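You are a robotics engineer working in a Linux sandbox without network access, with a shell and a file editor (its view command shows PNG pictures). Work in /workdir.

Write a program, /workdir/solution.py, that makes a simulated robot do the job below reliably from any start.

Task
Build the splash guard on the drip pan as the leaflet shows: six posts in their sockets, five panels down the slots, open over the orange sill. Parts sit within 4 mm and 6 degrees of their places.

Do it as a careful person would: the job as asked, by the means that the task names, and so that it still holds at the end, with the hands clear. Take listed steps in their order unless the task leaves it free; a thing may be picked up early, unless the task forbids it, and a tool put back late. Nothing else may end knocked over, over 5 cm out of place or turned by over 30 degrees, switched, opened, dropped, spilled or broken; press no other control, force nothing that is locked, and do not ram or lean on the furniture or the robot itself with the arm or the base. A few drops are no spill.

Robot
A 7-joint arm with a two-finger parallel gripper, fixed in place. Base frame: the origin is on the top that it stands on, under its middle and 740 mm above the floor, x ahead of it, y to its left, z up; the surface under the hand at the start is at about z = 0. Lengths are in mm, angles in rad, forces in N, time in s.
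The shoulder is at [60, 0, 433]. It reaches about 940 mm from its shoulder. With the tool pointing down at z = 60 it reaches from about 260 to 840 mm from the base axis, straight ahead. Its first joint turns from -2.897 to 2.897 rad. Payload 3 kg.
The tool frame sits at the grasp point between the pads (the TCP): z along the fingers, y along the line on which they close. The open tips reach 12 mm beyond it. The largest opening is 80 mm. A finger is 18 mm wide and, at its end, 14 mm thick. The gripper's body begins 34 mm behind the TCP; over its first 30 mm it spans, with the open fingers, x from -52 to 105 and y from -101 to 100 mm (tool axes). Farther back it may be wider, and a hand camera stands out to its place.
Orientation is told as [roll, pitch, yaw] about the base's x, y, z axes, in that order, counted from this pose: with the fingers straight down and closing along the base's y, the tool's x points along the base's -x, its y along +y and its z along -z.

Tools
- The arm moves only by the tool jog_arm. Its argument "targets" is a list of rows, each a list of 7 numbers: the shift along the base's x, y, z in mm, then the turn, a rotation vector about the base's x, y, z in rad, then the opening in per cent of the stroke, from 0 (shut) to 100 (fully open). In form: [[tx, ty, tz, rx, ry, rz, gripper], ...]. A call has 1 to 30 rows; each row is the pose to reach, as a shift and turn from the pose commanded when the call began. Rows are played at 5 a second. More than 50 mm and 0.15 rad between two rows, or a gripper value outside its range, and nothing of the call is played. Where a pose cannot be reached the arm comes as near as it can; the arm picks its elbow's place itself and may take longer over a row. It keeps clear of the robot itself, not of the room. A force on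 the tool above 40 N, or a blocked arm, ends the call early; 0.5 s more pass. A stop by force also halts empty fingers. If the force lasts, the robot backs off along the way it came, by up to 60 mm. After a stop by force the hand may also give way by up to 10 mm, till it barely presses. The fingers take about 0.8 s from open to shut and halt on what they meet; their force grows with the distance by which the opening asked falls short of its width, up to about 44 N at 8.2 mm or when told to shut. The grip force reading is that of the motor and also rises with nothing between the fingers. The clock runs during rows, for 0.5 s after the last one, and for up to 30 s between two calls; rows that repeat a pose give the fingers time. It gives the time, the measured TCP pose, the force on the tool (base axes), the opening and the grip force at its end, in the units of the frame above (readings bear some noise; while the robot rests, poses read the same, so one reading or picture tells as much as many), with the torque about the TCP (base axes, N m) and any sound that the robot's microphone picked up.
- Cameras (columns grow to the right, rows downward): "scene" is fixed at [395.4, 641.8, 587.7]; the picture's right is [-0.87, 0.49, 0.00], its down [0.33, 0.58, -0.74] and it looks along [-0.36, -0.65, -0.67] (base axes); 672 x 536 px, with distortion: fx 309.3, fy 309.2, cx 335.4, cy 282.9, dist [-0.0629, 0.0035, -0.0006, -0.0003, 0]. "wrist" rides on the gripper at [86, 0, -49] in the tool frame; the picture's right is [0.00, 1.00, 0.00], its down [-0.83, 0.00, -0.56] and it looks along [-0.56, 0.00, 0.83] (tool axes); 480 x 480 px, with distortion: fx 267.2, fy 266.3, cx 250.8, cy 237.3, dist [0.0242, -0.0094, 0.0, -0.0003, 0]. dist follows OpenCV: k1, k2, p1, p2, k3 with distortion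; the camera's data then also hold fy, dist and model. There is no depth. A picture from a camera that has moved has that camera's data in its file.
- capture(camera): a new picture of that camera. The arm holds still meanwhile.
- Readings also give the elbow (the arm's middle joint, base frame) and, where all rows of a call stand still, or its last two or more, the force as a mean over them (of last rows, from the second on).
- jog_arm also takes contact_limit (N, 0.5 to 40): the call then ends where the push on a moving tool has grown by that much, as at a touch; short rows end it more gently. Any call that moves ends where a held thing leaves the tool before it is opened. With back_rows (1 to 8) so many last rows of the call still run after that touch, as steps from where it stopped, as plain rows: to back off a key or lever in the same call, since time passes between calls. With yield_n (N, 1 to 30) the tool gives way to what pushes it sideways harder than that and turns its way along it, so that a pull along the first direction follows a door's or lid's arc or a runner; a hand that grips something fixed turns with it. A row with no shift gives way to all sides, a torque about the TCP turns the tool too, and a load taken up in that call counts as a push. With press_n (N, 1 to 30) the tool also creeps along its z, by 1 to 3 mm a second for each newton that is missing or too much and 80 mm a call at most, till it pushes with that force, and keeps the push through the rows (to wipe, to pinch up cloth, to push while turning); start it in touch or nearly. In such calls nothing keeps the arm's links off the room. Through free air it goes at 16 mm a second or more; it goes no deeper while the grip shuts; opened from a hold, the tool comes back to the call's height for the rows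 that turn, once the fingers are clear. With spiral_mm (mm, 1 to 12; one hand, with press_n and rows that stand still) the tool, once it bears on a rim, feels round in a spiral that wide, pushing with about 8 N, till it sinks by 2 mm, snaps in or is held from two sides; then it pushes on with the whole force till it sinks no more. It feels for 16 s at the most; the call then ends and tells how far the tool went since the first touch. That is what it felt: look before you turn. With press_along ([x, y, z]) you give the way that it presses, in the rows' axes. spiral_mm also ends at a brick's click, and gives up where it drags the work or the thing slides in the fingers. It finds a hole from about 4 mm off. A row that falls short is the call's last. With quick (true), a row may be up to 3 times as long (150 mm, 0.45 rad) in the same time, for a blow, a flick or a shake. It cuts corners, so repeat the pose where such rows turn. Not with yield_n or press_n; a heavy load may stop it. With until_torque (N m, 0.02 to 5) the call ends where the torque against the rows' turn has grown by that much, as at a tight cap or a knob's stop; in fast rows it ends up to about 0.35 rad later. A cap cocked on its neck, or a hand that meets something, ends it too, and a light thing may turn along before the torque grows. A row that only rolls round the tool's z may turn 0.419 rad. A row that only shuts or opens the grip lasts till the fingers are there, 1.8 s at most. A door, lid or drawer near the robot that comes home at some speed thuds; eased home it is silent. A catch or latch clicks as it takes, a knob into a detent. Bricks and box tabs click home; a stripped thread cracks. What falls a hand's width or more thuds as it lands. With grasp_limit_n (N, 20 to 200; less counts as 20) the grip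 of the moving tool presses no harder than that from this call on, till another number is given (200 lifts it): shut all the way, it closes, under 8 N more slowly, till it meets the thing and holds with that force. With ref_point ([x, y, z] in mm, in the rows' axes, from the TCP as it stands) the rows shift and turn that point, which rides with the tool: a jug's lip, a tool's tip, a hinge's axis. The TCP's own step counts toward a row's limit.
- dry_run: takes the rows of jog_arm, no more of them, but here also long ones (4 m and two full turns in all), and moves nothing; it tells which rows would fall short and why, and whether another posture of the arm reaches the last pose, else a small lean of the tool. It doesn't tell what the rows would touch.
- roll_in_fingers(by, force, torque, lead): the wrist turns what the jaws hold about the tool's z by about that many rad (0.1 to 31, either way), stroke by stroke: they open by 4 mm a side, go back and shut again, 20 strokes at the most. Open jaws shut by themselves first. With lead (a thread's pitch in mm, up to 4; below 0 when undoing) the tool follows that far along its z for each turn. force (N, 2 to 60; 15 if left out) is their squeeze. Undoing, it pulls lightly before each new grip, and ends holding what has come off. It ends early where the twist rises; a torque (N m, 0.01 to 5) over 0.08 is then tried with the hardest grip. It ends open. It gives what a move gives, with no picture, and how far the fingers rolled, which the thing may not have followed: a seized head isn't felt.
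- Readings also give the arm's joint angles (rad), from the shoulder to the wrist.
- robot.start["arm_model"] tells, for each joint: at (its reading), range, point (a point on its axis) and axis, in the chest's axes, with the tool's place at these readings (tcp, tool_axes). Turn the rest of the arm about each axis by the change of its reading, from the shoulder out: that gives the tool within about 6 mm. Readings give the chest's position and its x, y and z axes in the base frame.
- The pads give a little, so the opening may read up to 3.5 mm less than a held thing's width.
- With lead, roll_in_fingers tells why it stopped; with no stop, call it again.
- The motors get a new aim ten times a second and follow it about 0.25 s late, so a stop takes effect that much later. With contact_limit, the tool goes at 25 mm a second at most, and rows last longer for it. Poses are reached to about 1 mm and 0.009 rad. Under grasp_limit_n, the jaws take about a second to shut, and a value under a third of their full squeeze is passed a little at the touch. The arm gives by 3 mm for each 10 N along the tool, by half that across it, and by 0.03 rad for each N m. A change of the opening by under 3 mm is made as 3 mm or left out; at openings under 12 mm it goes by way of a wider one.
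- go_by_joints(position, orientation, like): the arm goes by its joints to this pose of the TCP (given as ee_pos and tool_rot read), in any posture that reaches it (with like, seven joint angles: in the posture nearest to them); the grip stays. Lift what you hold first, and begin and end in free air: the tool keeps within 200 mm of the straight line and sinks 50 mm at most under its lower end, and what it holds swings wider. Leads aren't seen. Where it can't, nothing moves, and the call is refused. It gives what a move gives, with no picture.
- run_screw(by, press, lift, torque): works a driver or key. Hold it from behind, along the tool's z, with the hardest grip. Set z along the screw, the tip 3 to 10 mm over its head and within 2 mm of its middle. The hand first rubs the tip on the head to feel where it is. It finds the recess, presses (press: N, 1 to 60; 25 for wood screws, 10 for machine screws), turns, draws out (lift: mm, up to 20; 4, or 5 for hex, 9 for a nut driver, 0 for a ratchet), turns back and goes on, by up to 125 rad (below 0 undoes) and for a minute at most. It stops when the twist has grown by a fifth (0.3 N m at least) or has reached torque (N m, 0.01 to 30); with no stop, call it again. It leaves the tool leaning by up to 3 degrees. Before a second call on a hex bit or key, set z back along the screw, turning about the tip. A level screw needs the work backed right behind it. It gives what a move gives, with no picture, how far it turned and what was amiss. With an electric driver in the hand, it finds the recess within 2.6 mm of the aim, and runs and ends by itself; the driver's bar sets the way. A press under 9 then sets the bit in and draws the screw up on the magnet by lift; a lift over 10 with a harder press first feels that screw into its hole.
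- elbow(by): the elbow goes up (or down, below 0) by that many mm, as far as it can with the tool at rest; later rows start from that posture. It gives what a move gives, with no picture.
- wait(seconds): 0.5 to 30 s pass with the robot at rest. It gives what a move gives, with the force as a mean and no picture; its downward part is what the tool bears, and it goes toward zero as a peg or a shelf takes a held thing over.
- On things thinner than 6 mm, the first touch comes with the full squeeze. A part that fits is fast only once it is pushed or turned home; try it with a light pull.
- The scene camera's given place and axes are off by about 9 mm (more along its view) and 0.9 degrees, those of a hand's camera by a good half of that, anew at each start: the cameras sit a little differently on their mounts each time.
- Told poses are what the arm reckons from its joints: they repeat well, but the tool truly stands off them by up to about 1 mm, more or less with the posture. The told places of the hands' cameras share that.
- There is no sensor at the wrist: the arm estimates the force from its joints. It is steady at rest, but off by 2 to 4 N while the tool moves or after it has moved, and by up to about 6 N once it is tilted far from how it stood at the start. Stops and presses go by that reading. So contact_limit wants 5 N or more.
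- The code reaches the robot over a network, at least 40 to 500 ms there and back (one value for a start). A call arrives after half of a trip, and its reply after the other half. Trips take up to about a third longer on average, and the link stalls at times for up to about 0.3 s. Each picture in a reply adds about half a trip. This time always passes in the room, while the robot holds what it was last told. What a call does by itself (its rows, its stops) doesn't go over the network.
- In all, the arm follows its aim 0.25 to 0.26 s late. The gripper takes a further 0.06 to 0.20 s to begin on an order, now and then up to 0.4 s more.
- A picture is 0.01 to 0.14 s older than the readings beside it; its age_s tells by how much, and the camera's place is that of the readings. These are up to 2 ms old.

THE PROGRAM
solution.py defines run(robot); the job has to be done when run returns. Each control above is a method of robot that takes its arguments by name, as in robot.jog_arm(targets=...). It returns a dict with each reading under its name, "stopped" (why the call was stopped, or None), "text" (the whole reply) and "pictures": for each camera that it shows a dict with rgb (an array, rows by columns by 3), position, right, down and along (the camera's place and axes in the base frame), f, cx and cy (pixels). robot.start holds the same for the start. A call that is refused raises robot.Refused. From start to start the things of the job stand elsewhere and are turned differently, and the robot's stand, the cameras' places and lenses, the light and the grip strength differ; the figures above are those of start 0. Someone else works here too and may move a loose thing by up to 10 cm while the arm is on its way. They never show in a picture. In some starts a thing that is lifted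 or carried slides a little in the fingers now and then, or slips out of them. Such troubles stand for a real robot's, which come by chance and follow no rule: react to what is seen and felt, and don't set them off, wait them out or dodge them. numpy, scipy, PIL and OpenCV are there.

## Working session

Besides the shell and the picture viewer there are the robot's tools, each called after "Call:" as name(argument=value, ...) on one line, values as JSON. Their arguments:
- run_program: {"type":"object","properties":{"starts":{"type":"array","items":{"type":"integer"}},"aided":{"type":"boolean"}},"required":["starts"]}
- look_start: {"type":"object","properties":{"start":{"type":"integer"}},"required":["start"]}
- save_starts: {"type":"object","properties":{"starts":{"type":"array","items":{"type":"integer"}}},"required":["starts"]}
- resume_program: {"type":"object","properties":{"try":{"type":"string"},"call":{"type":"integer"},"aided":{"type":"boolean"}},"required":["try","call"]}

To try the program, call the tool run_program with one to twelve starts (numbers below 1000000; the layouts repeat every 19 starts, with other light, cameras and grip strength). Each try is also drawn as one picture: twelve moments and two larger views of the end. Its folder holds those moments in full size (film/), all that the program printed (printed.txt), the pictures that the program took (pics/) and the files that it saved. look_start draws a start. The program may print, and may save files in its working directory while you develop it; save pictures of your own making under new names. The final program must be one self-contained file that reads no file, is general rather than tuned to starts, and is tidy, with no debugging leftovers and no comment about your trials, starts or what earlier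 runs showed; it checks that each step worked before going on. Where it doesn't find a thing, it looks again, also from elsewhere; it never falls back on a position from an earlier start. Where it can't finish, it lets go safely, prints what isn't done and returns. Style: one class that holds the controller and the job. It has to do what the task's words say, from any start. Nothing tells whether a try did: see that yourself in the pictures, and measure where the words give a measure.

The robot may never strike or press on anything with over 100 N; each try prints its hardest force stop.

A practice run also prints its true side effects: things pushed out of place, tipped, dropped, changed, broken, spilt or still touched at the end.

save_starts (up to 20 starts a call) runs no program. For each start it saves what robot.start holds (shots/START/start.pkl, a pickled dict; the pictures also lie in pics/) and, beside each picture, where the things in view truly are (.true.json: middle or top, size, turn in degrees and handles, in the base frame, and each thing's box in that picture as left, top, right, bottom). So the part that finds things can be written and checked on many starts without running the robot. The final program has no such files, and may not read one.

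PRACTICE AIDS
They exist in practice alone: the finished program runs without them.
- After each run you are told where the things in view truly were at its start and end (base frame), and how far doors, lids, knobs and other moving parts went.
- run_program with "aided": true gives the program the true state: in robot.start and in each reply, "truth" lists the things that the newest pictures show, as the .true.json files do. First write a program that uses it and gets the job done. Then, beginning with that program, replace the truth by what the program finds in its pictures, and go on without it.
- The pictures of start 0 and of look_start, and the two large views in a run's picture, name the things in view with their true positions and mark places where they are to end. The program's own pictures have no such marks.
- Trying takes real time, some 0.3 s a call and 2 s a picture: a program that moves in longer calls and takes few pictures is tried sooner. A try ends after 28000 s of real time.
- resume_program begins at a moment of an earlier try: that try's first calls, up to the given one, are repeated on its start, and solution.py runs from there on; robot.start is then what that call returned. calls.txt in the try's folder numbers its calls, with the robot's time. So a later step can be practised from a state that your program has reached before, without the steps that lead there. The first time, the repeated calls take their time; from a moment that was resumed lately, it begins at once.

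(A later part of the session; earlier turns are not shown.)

Call:
run_program(starts=[1035,1043,1044,1045,1046,1047,1048,1049,1050,1051,1052,1053])

```text
start 1035: the program ran to its end; ended at 340 s after 225 calls; force stops 0; side effects: none; picture: runs/082_start1035/film.png
truly, at the start (base frame, mm): hexagonal drip pan middle [484.0, 162.0, 27.0], turned -154.0 degrees; slotted corner post middle [755.0, 380.0, 60.0], turned -135.0 degrees; slotted corner post middle [709.0, 334.0, 60.0], turned -110.0 degrees; slotted corner post middle [663.0, 288.0, 60.0], turned -85.0 degrees; slotted corner post middle [819.0, 317.0, 60.0], turned -60.0 degrees; slotted corner post middle [773.0, 271.0, 60.0], turned -35.0 degrees; slotted corner post middle [727.0, 225.0, 60.0], turned -10.0 degrees; guard panel middle [246.0, -58.0, 48.0], turned -135.0 degrees; guard panel middle [280.0, -92.0, 48.0], turned -135.0 degrees; guard panel middle [314.0, -126.0, 48.0], turned -135.0 degrees; guard panel middle [348.0, -160.0, 48.0], turned -135.0 degrees; guard panel middle [382.0, -194.0, 48.0], turned -135.0 degrees; splash guard leaflet middle [718.0, -106.0, 133.0], turned -135.0 degrees; splash guard kit board middle [529.0, 83.0, 14.0], turned -135.0 degrees
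truly, at the end (base frame, mm): hexagonal drip pan middle [485.0, 162.0, 27.0], turned -154.0 degrees; slotted corner post middle [493.0, 297.0, 66.0], turned -154.0 degrees; slotted corner post middle [606.0, 222.0, 66.0], turned -94.0 degrees; slotted corner post middle [597.0, 87.0, 66.0], turned -154.0 degrees; slotted corner post middle [373.0, 237.0, 66.0], turned 146.0 degrees; slotted corner post middle [364.0, 103.0, 66.0], turned -154.0 degrees; slotted corner post middle [476.0, 28.0, 66.0], turned -94.0 degrees; guard panel middle [368.0, 170.0, 72.0], turned -94.0 degrees; guard panel middle [550.0, 260.0, 72.0], turned -34.0 degrees; guard panel middle [420.0, 65.0, 72.0], turned -34.0 degrees; guard panel middle [602.0, 154.0, 72.0], turned -94.0 degrees; guard panel middle [537.0, 57.0, 72.0], turned -154.0 degrees; splash guard kit board middle [529.0, 83.0, 14.0], turned -135.0 degrees; splash guard leaflet middle [718.0, -106.0, 133.0], turned -135.0 degrees
The splash guard is built.

start 1043: the program ran to its end; ended at 1471 s after 657 calls; force stops 0; side effects: none; picture: runs/082_start1043/film.png
truly, at the start (base frame, mm): hexagonal drip pan middle [479.0, 174.0, 27.0], turned -67.0 degrees; slotted corner post middle [755.0, 380.0, 60.0], turned -135.0 degrees; slotted corner post middle [709.0, 334.0, 60.0], turned -110.0 degrees; slotted corner post middle [663.0, 288.0, 60.0], turned -85.0 degrees; slotted corner post middle [819.0, 317.0, 60.0], turned -60.0 degrees; slotted corner post middle [773.0, 271.0, 60.0], turned -35.0 degrees; slotted corner post middle [727.0, 225.0, 60.0], turned -10.0 degrees; guard panel middle [246.0, -58.0, 48.0], turned -135.0 degrees; guard panel middle [280.0, -92.0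, 48.0], turned -135.0 degrees; guard panel middle [314.0, -126.0, 48.0], turned -135.0 degrees; guard panel middle [348.0, -160.0, 48.0], turned -135.0 degrees; guard panel middle [382.0, -194.0, 48.0], turned -135.0 degrees; splash guard kit board middle [529.0, 83.0, 14.0], turned -135.0 degrees; splash guard leaflet middle [718.0, -106.0, 133.0], turned -135.0 degrees
truly, at the end (base frame, mm): hexagonal drip pan middle [480.0, 173.0, 27.0], turned -67.0 degrees; slotted corner post middle [346.0, 189.0, 66.0], turned 53.0 degrees; slotted corner post middle [399.0, 65.0, 66.0], turned 113.0 degrees; slotted corner post middle [534.0, 49.0, 66.0], turned 173.0 degrees; slotted corner post middle [428.0, 298.0, 66.0], turned -127.0 degrees; slotted corner post middle [561.0, 281.0, 66.0], turned -67.0 degrees; slotted corner post middle [614.0, 157.0, 66.0], turned -7.0 degrees; guard panel middle [387.0, 243.0, 72.0], turned -127.0 degrees; guard panel middle [495.0, 290.0, 72.0], turned -7.0 degrees; guard panel middle [588.0, 219.0, 72.0], turned -67.0 degrees; guard panel middle [467.0, 57.0, 72.0], turned -7.0 degrees; guard panel middle [575.0, 103.0, 72.0], turned -127.0 degrees; splash guard kit board middle [530.0, 83.0, 14.0], turned -135.0 degrees; splash guard leaflet middle [718.0, -106.0, 133.0], turned -135.0 degrees
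Setback: stopped in row 4: the held thing left the tool; the commanded pose is now the measured one.
Setback: stopped in row 4: the held thing left the tool; the commanded pose is now the measured one.
Setback: a panel is not to be found.
Setback: a panel is not to be found.
Setback: a panel is not to be found.
The splash guard is built.

start 1044: the program ran to its end; ended at 381 s after 232 calls; force stops 0; side effects: none; picture: runs/082_start1044/film.png
truly, at the start (base frame, mm): hexagonal drip pan middle [451.0, -285.0, 27.0], turned 110.0 degrees; slotted corner post middle [788.0, -262.0, 60.0], turned -180.0 degrees; slotted corner post middle [723.0, -262.0, 60.0], turned -155.0 degrees; slotted corner post middle [658.0, -262.0, 60.0], turned -130.0 degrees; slotted corner post middle [788.0, -352.0, 60.0], turned -105.0 degrees; slotted corner post middle [723.0, -352.0, 60.0], turned -80.0 degrees; slotted corner post middle [658.0, -352.0, 60.0], turned -55.0 degrees; guard panel middle [118.0, -214.0, 48.0], turned -180.0 degrees; guard panel middle [118.0, -262.0, 48.0], turned -180.0 degrees; guard panel middle [118.0, -310.0, 48.0], turned -180.0 degrees; guard panel middle [118.0, -358.0, 48.0], turned -180.0 degrees; guard panel middle [118.0, -406.0, 48.0], turned -180.0 degrees; splash guard leaflet middle [433.0, -583.0, 133.0], turned 180.0 degrees; splash guard kit board middle [418.0, -313.0, 14.0], turned -180.0 degrees
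truly, at the end (base frame, mm): hexagonal drip pan middle [452.0, -286.0, 27.0], turned 110.0 degrees; slotted corner post middle [539.0, -183.0, 66.0], turned 170.0 degrees; slotted corner post middle [585.0, -310.0, 66.0], turned -130.0 degrees; slotted corner post middle [498.0, -413.0, 66.0], turned 170.0 degrees; slotted corner post middle [406.0, -159.0, 66.0], turned 110.0 degrees; slotted corner post middle [319.0, -263.0, 66.0], turned -70.0 degrees; slotted corner post middle [365.0, -389.0, 66.0], turned -130.0 degrees; guard panel middle [473.0, -172.0, 72.0], turned 170.0 degrees; guard panel middle [362.0, -211.0, 72.0], turned -130.0 degrees; guard panel middle [343.0, -327.0, 72.0], turned -70.0 degrees; guard panel middle [542.0, -362.0, 72.0], turned -130.0 degrees; guard panel middle [432.0, -401.0, 72.0], turned 170.0 degrees; splash guard kit board middle [418.0, -313.0, 14.0], turned -180.0 degrees; splash guard leaflet middle [433.0, -583.0, 133.0], turned 180.0 degrees
The splash guard is built.

start 1045: the program ran to its end; ended at 4565 s after 1842 calls; force stops 2, the hardest at 64 N; side effects: none; picture: runs/082_start1045/film.png
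truly, at the start (base frame, mm): hexagonal drip pan middle [407.0, -234.0, 27.0], turned -12.0 degrees; slotted corner post middle [803.0, -265.0, 60.0], turned 180.0 degrees; slotted corner post middle [738.0, -265.0, 60.0], turned -155.0 degrees; slotted corner post middle [673.0, -265.0, 60.0], turned -130.0 degrees; slotted corner post middle [803.0, -355.0, 60.0], turned -105.0 degrees; slotted corner post middle [738.0, -355.0, 60.0], turned -80.0 degrees; slotted corner post middle [673.0, -355.0, 60.0], turned -55.0 degrees; guard panel middle [133.0, -215.0, 48.0], turned 180.0 degrees; guard panel middle [133.0, -263.0, 48.0], turned 180.0 degrees; guard panel middle [133.0, -311.0, 48.0], turned 180.0 degrees; guard panel middle [133.0, -359.0, 48.0], turned 180.0 degrees; guard panel middle [133.0, -407.0, 48.0], turned 180.0 degrees; splash guard kit board middle [433.0, -315.0, 14.0], turned 180.0 degrees
truly, at the end (base frame, mm): hexagonal drip pan middle [406.0, -233.0, 27.0], turned -12.0 degrees; slotted corner post middle [274.0, -205.0, 66.0], turned 48.0 degrees; slotted corner post middle [538.0, -262.0, 66.0], turned -132.0 degrees; slotted corner post middle [448.0, -362.0, 66.0], turned 168.0 degrees; slotted corner post middle [497.0, -133.0, 66.0], turned 168.0 degrees; slotted corner post middle [365.0, -105.0, 66.0], turned -12.0 degrees; slotted corner post middle [313.0, -335.0, 67.0], turned -132.0 degrees; guard panel middle [133.0, -215.0, 48.0], turned 180.0 degrees; guard panel middle [133.0, -263.0, 48.0], turned 180.0 degrees; guard panel middle [133.0, -311.0, 48.0], turned 180.0 degrees; guard panel middle [302.0, -275.0, 72.0], turned -64.0 degrees; guard panel middle [492.0, -313.0, 72.0], turned -132.0 degrees
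Setback: the pan is not where it was.
Setback: stopped in row 3: the force on the tool passed its limit at 40 N (the readings are from after the stop); the commanded pose is now the measured one.
Setback: stopped in row 2: the force on the tool passed its limit at 64 N (the readings are from after the stop); the commanded pose is now the measured one.
Setback: the post is not seen in its seat.
Setback: the panel does not enter its seat.
Setback: the panel does not enter its seat.
Setback: the panel does not enter its seat.
Setback: the panel does not come to rest.
Setback: the panel does not come to rest.
Setback: the panel is not seen in its seat.
Setback: a post is not to be found.
Setback: a post is not to be found.
Setback: no posture of the arm gets there.
Setback: a post is not to be found.
Setback: a post is not to be found.
Setback: a post is not to be found.
Setback: a post is not to be found.
Setback: a post is not to be found.
Setback: a post is not to be found.
Setback: a post is not to be found.
Setback: a post is not to be found.
Setback: a post is not to be found.
Not done: not in place: post 6, panel 2, panel 3, panel 4, panel 5.

start 1046: the program ran to its end; ended at 380 s after 252 calls; force stops 0; side effects: none; picture: runs/082_start1046/film.png
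truly, at the start (base frame, mm): hexagonal drip pan middle [335.0, -214.0, 27.0], turned -20.0 degrees; slotted corner post middle [703.0, -265.0, 60.0], turned 180.0 degrees; slotted corner post middle [638.0, -265.0, 60.0], turned -155.0 degrees; slotted corner post middle [573.0, -265.0, 60.0], turned -130.0 degrees; slotted corner post middle [703.0, -355.0, 60.0], turned -105.0 degrees; slotted corner post middle [638.0, -355.0, 60.0], turned -80.0 degrees; slotted corner post middle [573.0, -355.0, 60.0], turned -55.0 degrees; guard panel middle [33.0, -215.0, 48.0], turned 180.0 degrees; guard panel middle [33.0, -263.0, 48.0], turned 180.0 degrees; guard panel middle [33.0, -311.0, 48.0], turned 180.0 degrees; guard panel middle [33.0, -359.0, 48.0], turned 180.0 degrees; guard panel middle [33.0, -407.0, 48.0], turned 180.0 degrees; splash guard leaflet middle [333.0, -583.0, 133.0], turned 180.0 degrees; splash guard kit board middle [333.0, -315.0, 14.0], turned 180.0 degrees
truly, at the end (base frame, mm): hexagonal drip pan middle [335.0, -214.0, 27.0], turned -20.0 degrees; slotted corner post middle [438.0, -127.0, 66.0], turned 160.0 degrees; slotted corner post middle [462.0, -260.0, 66.0], turned -140.0 degrees; slotted corner post middle [358.0, -347.0, 66.0], turned 160.0 degrees; slotted corner post middle [311.0, -81.0, 66.0], turned 100.0 degrees; slotted corner post middle [208.0, -168.0, 66.0], turned 160.0 degrees; slotted corner post middle [232.0, -300.0, 66.0], turned -140.0 degrees; guard panel middle [450.0, -192.0, 72.0], turned -80.0 degrees; guard panel middle [375.0, -103.0, 72.0], turned -20.0 degrees; guard panel middle [259.0, -124.0, 72.0], turned 40.0 degrees; guard panel middle [219.0, -233.0, 72.0], turned 100.0 degrees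; guard panel middle [409.0, -304.0, 72.0], turned -140.0 degrees; splash guard kit board middle [333.0, -315.0, 14.0], turned -180.0 degrees
Setback: stopped in row 4: the held thing left the tool; the commanded pose is now the measured one.
The splash guard is built.

start 1047: the program ran to its end; ended at 462 s after 259 calls; force stops 0; side effects: none; picture: runs/082_start1047/film.png
truly, at the start (base frame, mm): hexagonal drip pan middle [361.0, -56.0, 27.0], turned -59.0 degrees; slotted corner post middle [614.0, 239.0, 60.0], turned -135.0 degrees; slotted corner post middle [568.0, 193.0, 60.0], turned -110.0 degrees; slotted corner post middle [522.0, 147.0, 60.0], turned -85.0 degrees; slotted corner post middle [677.0, 175.0, 60.0], turned -60.0 degrees; slotted corner post middle [631.0, 129.0, 60.0], turned -35.0 degrees; slotted corner post middle [585.0, 83.0, 60.0], turned -10.0 degrees; guard panel middle [105.0, -199.0, 48.0], turned -135.0 degrees; guard panel middle [139.0, -233.0, 48.0], turned -135.0 degrees; guard panel middle [172.0, -267.0, 48.0], turned -135.0 degrees; guard panel middle [206.0, -301.0, 48.0], turned -135.0 degrees; guard panel middle [240.0, -335.0, 48.0], turned -135.0 degrees; splash guard kit board middle [387.0, -58.0, 14.0], turned -135.0 degrees; splash guard leaflet middle [577.0, -247.0, 133.0], turned -135.0 degrees
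truly, at the end (base frame, mm): hexagonal drip pan middle [361.0, -55.0, 27.0], turned -59.0 degrees; slotted corner post middle [227.0, -59.0, 66.0], turned 61.0 degrees; slotted corner post middle [297.0, -174.0, 66.0], turned 1.0 degrees; slotted corner post middle [432.0, -171.0, 66.0], turned -178.0 degrees; slotted corner post middle [291.0, 60.0, 66.0], turned -118.0 degrees; slotted corner post middle [426.0, 63.0, 66.0], turned -58.0 degrees; slotted corner post middle [497.0, -52.0, 66.0], turned -119.0 degrees; guard panel middle [462.0, 5.0, 72.0], turned -58.0 degrees; guard panel middle [358.0, 62.0, 72.0], turned 1.0 degrees; guard panel middle [364.0, -172.0, 72.0], turned -178.0 degrees; guard panel middle [259.0, 0.0, 72.0], turned 62.0 degrees; guard panel middle [464.0, -112.0, 72.0], turned -119.0 degrees; splash guard kit board middle [387.0, -58.0, 14.0], turned -135.0 degrees; splash guard leaflet middle [577.0, -247.0, 133.0], turned -135.0 degrees
Setback: the elbow would touch the shelf.
The splash guard is built.

start 1048: the program ran to its end; ended at 409 s after 232 calls; force stops 0; side effects: none; picture: runs/082_start1048/film.png
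truly, at the start (base frame, mm): hexagonal drip pan middle [450.0, -283.0, 27.0], turned -111.0 degrees; slotted corner post middle [803.0, -265.0, 60.0], turned 180.0 degrees; slotted corner post middle [738.0, -265.0, 60.0], turned -155.0 degrees; slotted corner post middle [673.0, -265.0, 60.0], turned -130.0 degrees; slotted corner post middle [803.0, -355.0, 60.0], turned -105.0 degrees; slotted corner post middle [738.0, -355.0, 60.0], turned -80.0 degrees; slotted corner post middle [673.0, -355.0, 60.0], turned -55.0 degrees; guard panel middle [133.0, -215.0, 48.0], turned 180.0 degrees; guard panel middle [133.0, -263.0, 48.0], turned 180.0 degrees; guard panel middle [133.0, -311.0, 48.0], turned 180.0 degrees; guard panel middle [133.0, -359.0, 48.0], turned 180.0 degrees; guard panel middle [133.0, -407.0, 48.0], turned 180.0 degrees; splash guard leaflet middle [433.0, -583.0, 133.0], turned 180.0 degrees
truly, at the end (base frame, mm): hexagonal drip pan middle [449.0, -282.0, 27.0], turned -111.0 degrees; slotted corner post middle [364.0, -177.0, 66.0], turned 9.0 degrees; slotted corner post middle [316.0, -303.0, 66.0], turned -171.0 degrees; slotted corner post middle [402.0, -408.0, 66.0], turned 129.0 degrees; slotted corner post middle [497.0, -155.0, 66.0], turned -171.0 degrees; slotted corner post middle [583.0, -260.0, 66.0], turned -111.0 degrees; slotted corner post middle [535.0, -387.0, 66.0], turned -51.0 degrees; guard panel middle [541.0, -208.0, 72.0], turned -51.0 degrees; guard panel middle [431.0, -166.0, 72.0], turned -171.0 degrees; guard panel middle [559.0, -323.0, 72.0], turned -111.0 degrees; guard panel middle [359.0, -356.0, 72.0], turned -51.0 degrees; guard panel middle [468.0, -398.0, 72.0], turned -171.0 degrees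; splash guard kit board middle [433.0, -315.0, 14.0], turned 180.0 degrees; splash guard leaflet middle [433.0, -583.0, 133.0], turned 180.0 degrees
The splash guard is built.

start 1049: the program ran to its end; ended at 400 s after 240 calls; force stops 0; side effects: none; picture: runs/082_start1049/film.png
truly, at the start (base frame, mm): hexagonal drip pan middle [405.0, -215.0, 27.0], turned -7.0 degrees; slotted corner post middle [803.0, -265.0, 60.0], turned 180.0 degrees; slotted corner post middle [738.0, -265.0, 60.0], turned -155.0 degrees; slotted corner post middle [673.0, -265.0, 60.0], turned -130.0 degrees; slotted corner post middle [803.0, -355.0, 60.0], turned -105.0 degrees; slotted corner post middle [738.0, -355.0, 60.0], turned -80.0 degrees; slotted corner post middle [673.0, -355.0, 60.0], turned -55.0 degrees; guard panel middle [133.0, -215.0, 48.0], turned 180.0 degrees; guard panel middle [133.0, -263.0, 48.0], turned 180.0 degrees; guard panel middle [133.0, -311.0, 48.0], turned 180.0 degrees; guard panel middle [133.0, -359.0, 48.0], turned 180.0 degrees; guard panel middle [133.0, -407.0, 48.0], turned 180.0 degrees; splash guard kit board middle [433.0, -315.0, 14.0], turned 180.0 degrees
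truly, at the end (base frame, mm): hexagonal drip pan middle [405.0, -215.0, 27.0], turned -7.0 degrees; slotted corner post middle [487.0, -107.0, 66.0], turned 53.0 degrees; slotted corner post middle [540.0, -231.0, 66.0], turned -127.0 degrees; slotted corner post middle [458.0, -339.0, 66.0], turned 173.0 degrees; slotted corner post middle [353.0, -90.0, 66.0], turned 113.0 degrees; slotted corner post middle [272.0, -198.0, 66.0], turned 53.0 degrees; slotted corner post middle [324.0, -322.0, 66.0], turned -127.0 degrees; guard panel middle [420.0, -99.0, 72.0], turned -7.0 degrees; guard panel middle [514.0, -169.0, 72.0], turned -67.0 degrees; guard panel middle [312.0, -144.0, 72.0], turned -127.0 degrees; guard panel middle [298.0, -260.0, 72.0], turned 113.0 degrees; guard panel middle [499.0, -285.0, 72.0], turned -127.0 degrees; splash guard kit board middle [433.0, -315.0, 14.0], turned 180.0 degrees; splash guard leaflet middle [433.0, -583.0, 133.0], turned 180.0 degrees
Setback: stopped in row 4: the held thing left the tool; the commanded pose is now the measured one.
The splash guard is built.

start 1050: the program ran to its end; ended at 435 s after 265 calls; force stops 0; side effects: none; picture: runs/082_start1050/film.png
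truly, at the start (base frame, mm): hexagonal drip pan middle [335.0, -185.0, 27.0], turned 97.0 degrees; slotted corner post middle [703.0, -265.0, 60.0], turned 180.0 degrees; slotted corner post middle [638.0, -265.0, 60.0], turned -155.0 degrees; slotted corner post middle [573.0, -265.0, 60.0], turned -130.0 degrees; slotted corner post middle [703.0, -355.0, 60.0], turned -105.0 degrees; slotted corner post middle [638.0, -355.0, 60.0], turned -80.0 degrees; slotted corner post middle [573.0, -355.0, 60.0], turned -55.0 degrees; guard panel middle [33.0, -215.0, 48.0], turned 180.0 degrees; guard panel middle [33.0, -263.0, 48.0], turned 180.0 degrees; guard panel middle [33.0, -311.0, 48.0], turned 180.0 degrees; guard panel middle [33.0, -359.0, 48.0], turned 180.0 degrees; guard panel middle [33.0, -407.0, 48.0], turned 180.0 degrees; splash guard leaflet middle [333.0, -583.0, 133.0], turned 180.0 degrees; splash guard kit board middle [333.0, -315.0, 14.0], turned 180.0 degrees
truly, at the end (base frame, mm): hexagonal drip pan middle [336.0, -185.0, 27.0], turned 97.0 degrees; slotted corner post middle [444.0, -104.0, 66.0], turned 157.0 degrees; slotted corner post middle [460.0, -238.0, 66.0], turned -143.0 degrees; slotted corner post middle [352.0, -319.0, 66.0], turned 157.0 degrees; slotted corner post middle [319.0, -51.0, 66.0], turned 97.0 degrees; slotted corner post middle [211.0, -132.0, 66.0], turned 37.0 degrees; slotted corner post middle [228.0, -266.0, 66.0], turned 97.0 degrees; guard panel middle [382.0, -78.0, 72.0], turned 157.0 degrees; guard panel middle [265.0, -92.0, 72.0], turned -143.0 degrees; guard panel middle [219.0, -199.0, 72.0], turned 97.0 degrees; guard panel middle [406.0, -278.0, 72.0], turned -143.0 degrees; guard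 panel middle [290.0, -292.0, 72.0], turned 157.0 degrees; splash guard kit board middle [333.0, -315.0, 14.0], turned -180.0 degrees
Setback: stopped in row 4: the held thing left the tool; the commanded pose is now the measured one.
Setback: stopped in row 4: the held thing left the tool; the commanded pose is now the measured one.
Setback: stopped in row 4: the held thing left the tool; the commanded pose is now the measured one.
The splash guard is built.

start 1051: the program ran to its end; ended at 370 s after 245 calls; force stops 0; side effects: none; picture: runs/082_start1051/film.png
truly, at the start (base frame, mm): hexagonal drip pan middle [444.0, 59.0, 27.0], turned 46.0 degrees; slotted corner post middle [720.0, 345.0, 60.0], turned -135.0 degrees; slotted corner post middle [674.0, 299.0, 60.0], turned -110.0 degrees; slotted corner post middle [628.0, 253.0, 60.0], turned -85.0 degrees; slotted corner post middle [783.0, 281.0, 60.0], turned -60.0 degrees; slotted corner post middle [738.0, 235.0, 60.0], turned -35.0 degrees; slotted corner post middle [692.0, 189.0, 60.0], turned -10.0 degrees; guard panel middle [211.0, -93.0, 48.0], turned -135.0 degrees; guard panel middle [245.0, -127.0, 48.0], turned -135.0 degrees; guard panel middle [279.0, -161.0, 48.0], turned -135.0 degrees; guard panel middle [312.0, -195.0, 48.0], turned -135.0 degrees; guard panel middle [346.0, -229.0, 48.0], turned -135.0 degrees; splash guard kit board middle [494.0, 48.0, 14.0], turned -135.0 degrees; splash guard leaflet middle [683.0, -141.0, 133.0], turned -135.0 degrees
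truly, at the end (base frame, mm): hexagonal drip pan middle [444.0, 59.0, 27.0], turned 46.0 degrees; slotted corner post middle [313.0, 92.0, 66.0], turned 46.0 degrees; slotted corner post middle [351.0, -38.0, 66.0], turned 106.0 degrees; slotted corner post middle [481.0, -70.0, 66.0], turned 166.0 degrees; slotted corner post middle [407.0, 190.0, 66.0], turned -14.0 degrees; slotted corner post middle [538.0, 156.0, 66.0], turned -74.0 degrees; slotted corner post middle [575.0, 26.0, 66.0], turned -14.0 degrees; guard panel middle [474.0, 173.0, 72.0], turned 166.0 degrees; guard panel middle [360.0, 141.0, 72.0], turned 46.0 degrees; guard panel middle [332.0, 28.0, 72.0], turned 106.0 degrees; guard panel middle [557.0, 91.0, 72.0], turned -74.0 degrees; guard panel middle [416.0, -54.0, 72.0], turned 166.0 degrees; splash guard kit board middle [494.0, 48.0, 14.0], turned -135.0 degrees; splash guard leaflet middle [683.0, -141.0, 133.0], turned -135.0 degrees
The splash guard is built.

start 1052: the program ran to its end; ended at 477 s after 264 calls; force stops 0; side effects: none; picture: runs/082_start1052/film.png
truly, at the start (base frame, mm): hexagonal drip pan middle [401.0, -185.0, 27.0], turned -2.0 degrees; slotted corner post middle [803.0, -265.0, 60.0], turned 180.0 degrees; slotted corner post middle [738.0, -265.0, 60.0], turned -155.0 degrees; slotted corner post middle [673.0, -265.0, 60.0], turned -130.0 degrees; slotted corner post middle [803.0, -355.0, 60.0], turned -105.0 degrees; slotted corner post middle [738.0, -355.0, 60.0], turned -80.0 degrees; slotted corner post middle [673.0, -355.0, 60.0], turned -55.0 degrees; guard panel middle [133.0, -215.0, 48.0], turned 180.0 degrees; guard panel middle [133.0, -263.0,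 48.0], turned 180.0 degrees; guard panel middle [133.0, -311.0, 48.0], turned 180.0 degrees; guard panel middle [133.0, -359.0, 48.0], turned 180.0 degrees; guard panel middle [133.0, -407.0, 48.0], turned 180.0 degrees; splash guard kit board middle [433.0, -315.0, 14.0], turned 180.0 degrees; splash guard leaflet middle [433.0, -583.0, 133.0], turned 180.0 degrees
truly, at the end (base frame, mm): hexagonal drip pan middle [401.0, -185.0, 27.0], turned -2.0 degrees; slotted corner post middle [473.0, -71.0, 66.0], turned 58.0 degrees; slotted corner post middle [536.0, -190.0, 66.0], turned -122.0 degrees; slotted corner post middle [464.0, -305.0, 66.0], turned 178.0 degrees; slotted corner post middle [338.0, -66.0, 66.0], turned 118.0 degrees; slotted corner post middle [266.0, -180.0, 66.0], turned 58.0 degrees; slotted corner post middle [329.0, -300.0, 66.0], turned -123.0 degrees; guard panel middle [405.0, -68.0, 72.0], turned 178.0 degrees; guard panel middle [505.0, -131.0, 72.0], turned -62.0 degrees; guard panel middle [302.0, -123.0, 72.0], turned -122.0 degrees; guard panel middle [298.0, -241.0, 72.0], turned 118.0 degrees; guard panel middle [500.0, -248.0, 72.0], turned -122.0 degrees; splash guard kit board middle [433.0, -315.0, 14.0], turned 180.0 degrees; splash guard leaflet middle [433.0, -583.0, 133.0], turned 180.0 degrees
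Setback: stopped in row 4: the held thing left the tool; the commanded pose is now the measured one.
Setback: stopped in row 4: the held thing left the tool; the commanded pose is now the measured one.
The splash guard is built.

start 1053: the program ran to its end; ended at 344 s after 228 calls; force stops 0; side effects: none; picture: runs/082_start1053/film.png
truly, at the start (base frame, mm): hexagonal drip pan middle [476.0, 152.0, 27.0], turned -64.0 degrees; slotted corner post middle [755.0, 380.0, 60.0], turned -135.0 degrees; slotted corner post middle [709.0, 334.0, 60.0], turned -110.0 degrees; slotted corner post middle [663.0, 288.0, 60.0], turned -85.0 degrees; slotted corner post middle [819.0, 317.0, 60.0], turned -60.0 degrees; slotted corner post middle [773.0, 271.0, 60.0], turned -35.0 degrees; slotted corner post middle [727.0, 225.0, 60.0], turned -10.0 degrees; guard panel middle [246.0, -58.0, 48.0], turned -135.0 degrees; guard panel middle [280.0, -92.0, 48.0], turned -135.0 degrees; guard panel middle [314.0, -126.0, 48.0], turned -135.0 degrees; guard panel middle [348.0, -160.0, 48.0], turned -135.0 degrees; guard panel middle [382.0, -194.0, 48.0], turned -135.0 degrees; splash guard kit board middle [529.0, 83.0, 14.0], turned -135.0 degrees; splash guard leaflet middle [718.0, -106.0, 133.0], turned -135.0 degrees
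truly, at the end (base frame, mm): hexagonal drip pan middle [476.0, 152.0, 27.0], turned -64.0 degrees; slotted corner post middle [341.0, 162.0, 66.0], turned 56.0 degrees; slotted corner post middle [400.0, 40.0, 66.0], turned 116.0 degrees; slotted corner post middle [535.0, 30.0, 66.0], turned 176.0 degrees; slotted corner post middle [417.0, 274.0, 66.0], turned -124.0 degrees; slotted corner post middle [552.0, 264.0, 66.0], turned -64.0 degrees; slotted corner post middle [611.0, 142.0, 66.0], turned -4.0 degrees; guard panel middle [379.0, 218.0, 72.0], turned -124.0 degrees; guard panel middle [484.0, 269.0, 72.0], turned -4.0 degrees; guard panel middle [582.0, 203.0, 72.0], turned -64.0 degrees; guard panel middle [468.0, 35.0, 72.0], turned -4.0 degrees; guard panel middle [573.0, 86.0, 72.0], turned -124.0 degrees; splash guard kit board middle [529.0, 83.0, 14.0], turned -135.0 degrees; splash guard leaflet middle [718.0, -106.0, 133.0], turned -135.0 degrees
The splash guard is built.
```

```bash
cd /workdir && cat dev/check.py && ls runs | tail -15 && wc -l src/*.py solution.py
```

```text
"""stdin: per line 'start panx pany panyaw | x y z yaw ... (6 posts, 5 panels)'"""
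import sys,numpy as np
for l in sys.stdin:
    if not l.strip(): continue
    a,b=l.split('|'); s,px,py,yw=map(float,a.split()); P=np.array(b.replace(';',' ').split(),float).reshape(-1,4)
    ang=yw+300+60*np.arange(6); S=px+1j*py+135*np.exp(1j*np.radians(ang)); M=(S[:-1]+S[1:])/2
    out=[]
    for parts,seats,yaws,sym,z in ((P[:6],S,ang,120,66),(P[6:],M,ang[:-1]+120,180,72)):
        D=np.abs((parts[:,0]+1j*parts[:,1])[:,None]-seats); k=D.argmin(1)
        out.append(f"{len(set(k))} seats, {np.hypot(D.min(1),parts[:,2]-z).max():.1f} mm, {np.abs((parts[:,3]-yaws[k]+sym/2)%sym-sym/2).max():.0f} deg")
    print(int(s),'posts:',out[0],'| panels:',out[1])
081_start141
081_start147
081_start35
082_start1035
082_start1043
082_start1044
082_start1045
082_start1046
082_start1047
082_start1048
082_start1049
082_start1050
082_start1051
082_start1052
082_start1053
   222 src/10_head.py
   342 src/20_vision.py
    39 src/22_panel.py
    84 src/23_held.py
   102 src/24_fallen.py
    98 src/25_kinds.py
   426 src/30_motion.py
    78 src/40_job.py
   185 src/42_handling.py
   306 src/44_recovery.py
   117 src/48_work.py
  1999 solution.py
  3998 total
```

```bash
cd /workdir && cat runs/082_start1045/printed.txt; ls runs/082_start1045; wc -l runs/082_start1045/calls.txt; ls runs/082_start1045/pics | wc -l
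```

```text
Setback: the pan is not where it was.
Setback: stopped in row 3: the force on the tool passed its limit at 40 N (the readings are from after the stop); the commanded pose is now the measured one.
Setback: stopped in row 2: the force on the tool passed its limit at 64 N (the readings are from after the stop); the commanded pose is now the measured one.
Setback: the post is not seen in its seat.
Setback: the panel does not enter its seat.
Setback: the panel does not enter its seat.
Setback: the panel does not enter its seat.
Setback: the panel does not come to rest.
Setback: the panel does not come to rest.
Setback: the panel is not seen in its seat.
Setback: a post is not to be found.
Setback: a post is not to be found.
Setback: no posture of the arm gets there.
Setback: a post is not to be found.
Setback: a post is not to be found.
Setback: a post is not to be found.
Setback: a post is not to be found.
Setback: a post is not to be found.
Setback: a post is not to be found.
Setback: a post is not to be found.
Setback: a post is not to be found.
Setback: a post is not to be found.
Not done: not in place: post 6, panel 2, panel 3, panel 4, panel 5.
calls.txt
film
film.png
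pics
printed.txt
solution.py
1841 runs/082_start1045/calls.txt
1506
```

```bash
cd /workdir && python3 dev/check.py <<'EOF'
1035 485 162 -154|493 297 66 -154;606 222 66 -94;597 87 66 -154;373 237 66 146;364 103 66 -154;476 28 66 -94;368 170 72 -94;550 260 72 -34;420 65 72 -34;602 154 72 -94;537 57 72 -154
1043 480 173 -67|346 189 66 53;399 65 66 113;534 49 66 173;428 298 66 -127;561 281 66 -67;614 157 66 -7;387 243 72 -127;495 290 72 -7;588 219 72 -67;467 57 72 -7;575 103 72 -127
1044 452 -286 110|539 -183 66 170;585 -310 66 -130;498 -413 66 170;406 -159 66 110;319 -263 66 -70;365 -389 66 -130;473 -172 72 170;362 -211 72 -130;343 -327 72 -70;542 -362 72 -130;432 -401 72 170
1046 335 -214 -20|438 -127 66 160;462 -260 66 -140;358 -347 66 160;311 -81 66 100;208 -168 66 160;232 -300 66 -140;450 -192 72 -80;375 -103 72 -20;259 -124 72 40;219 -233 72 100;409 -304 72 -140
1047 361 -55 -59|227 -59 66 61;297 -174 66 1;432 -171 66 -178;291 60 66 -118;426 63 66 -58;497 -52 66 -119;462 5 72 -58;358 62 72 1;364 -172 72 -178;259 0 72 62;464 -112 72 -119
1048 449 -282 -111|364 -177 66 9;316 -303 66 -171;402 -408 66 129;497 -155 66 -171;583 -260 66 -111;535 -387 66 -51;541 -208 72 -51;431 -166 72 -171;559 -323 72 -111;359 -356 72 -51;468 -398 72 -171
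1049 405 -215 -7|487 -107 66 53;540 -231 66 -127;458 -339 66 173;353 -90 66 113;272 -198 66 53;324 -322 66 -127;420 -99 72 -7;514 -169 72 -67;312 -144 72 -127;298 -260 72 113;499 -285 72 -127
1050 336 -185 97|444 -104 66 157;460 -238 66 -143;352 -319 66 157;319 -51 66 97;211 -132 66 37;228 -266 66 97;382 -78 72 157;265 -92 72 -143;219 -199 72 97;406 -278 72 -143;290 -292 72 157
1051 444 59 46|313 92 66 46;351 -38 66 106;481 -70 66 166;407 190 66 -14;538 156 66 -74;575 26 66 -14;474 173 72 166;360 141 72 46;332 28 72 106;557 91 72 -74;416 -54 72 166
1052 401 -185 -2|473 -71 66 58;536 -190 66 -122;464 -305 66 178;338 -66 66 118;266 -180 66 58;329 -300 66 -123;405 -68 72 178;505 -131 72 -62;302 -123 72 -122;298 -241 72 118;500 -248 72 -122
1053 476 152 -64|341 162 66 56;400 40 66 116;535 30 66 176;417 274 66 -124;552 264 66 -64;611 142 66 -4;379 218 72 -124;484 269 72 -4;582 203 72 -64;468 35 72 -4;573 86 72 -124
EOF
mkdir -p src_v4 && cp src/*.py src_v4/ && cp solution.py final_v4.py
```

```text
1035 posts: 6 seats, 1.5 mm, 0 deg | panels: 5 seats, 1.1 mm, 0 deg
1043 posts: 6 seats, 1.3 mm, 0 deg | panels: 5 seats, 1.7 mm, 0 deg
1044 posts: 6 seats, 0.6 mm, 0 deg | panels: 5 seats, 1.3 mm, 0 deg
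1046 posts: 6 seats, 0.9 mm, 0 deg | panels: 5 seats, 1.7 mm, 0 deg
1047 posts: 6 seats, 1.9 mm, 1 deg | panels: 5 seats, 1.7 mm, 1 deg
1048 posts: 6 seats, 1.4 mm, 0 deg | panels: 5 seats, 1.2 mm, 0 deg
1049 posts: 6 seats, 1.1 mm, 0 deg | panels: 5 seats, 1.4 mm, 0 deg
1050 posts: 6 seats, 0.8 mm, 0 deg | panels: 5 seats, 1.0 mm, 0 deg
1051 posts: 6 seats, 1.2 mm, 0 deg | panels: 5 seats, 1.8 mm, 0 deg
1052 posts: 6 seats, 0.9 mm, 1 deg | panels: 5 seats, 1.2 mm, 0 deg
1053 posts: 6 seats, 0.7 mm, 0 deg | panels: 5 seats, 1.0 mm, 0 deg
```

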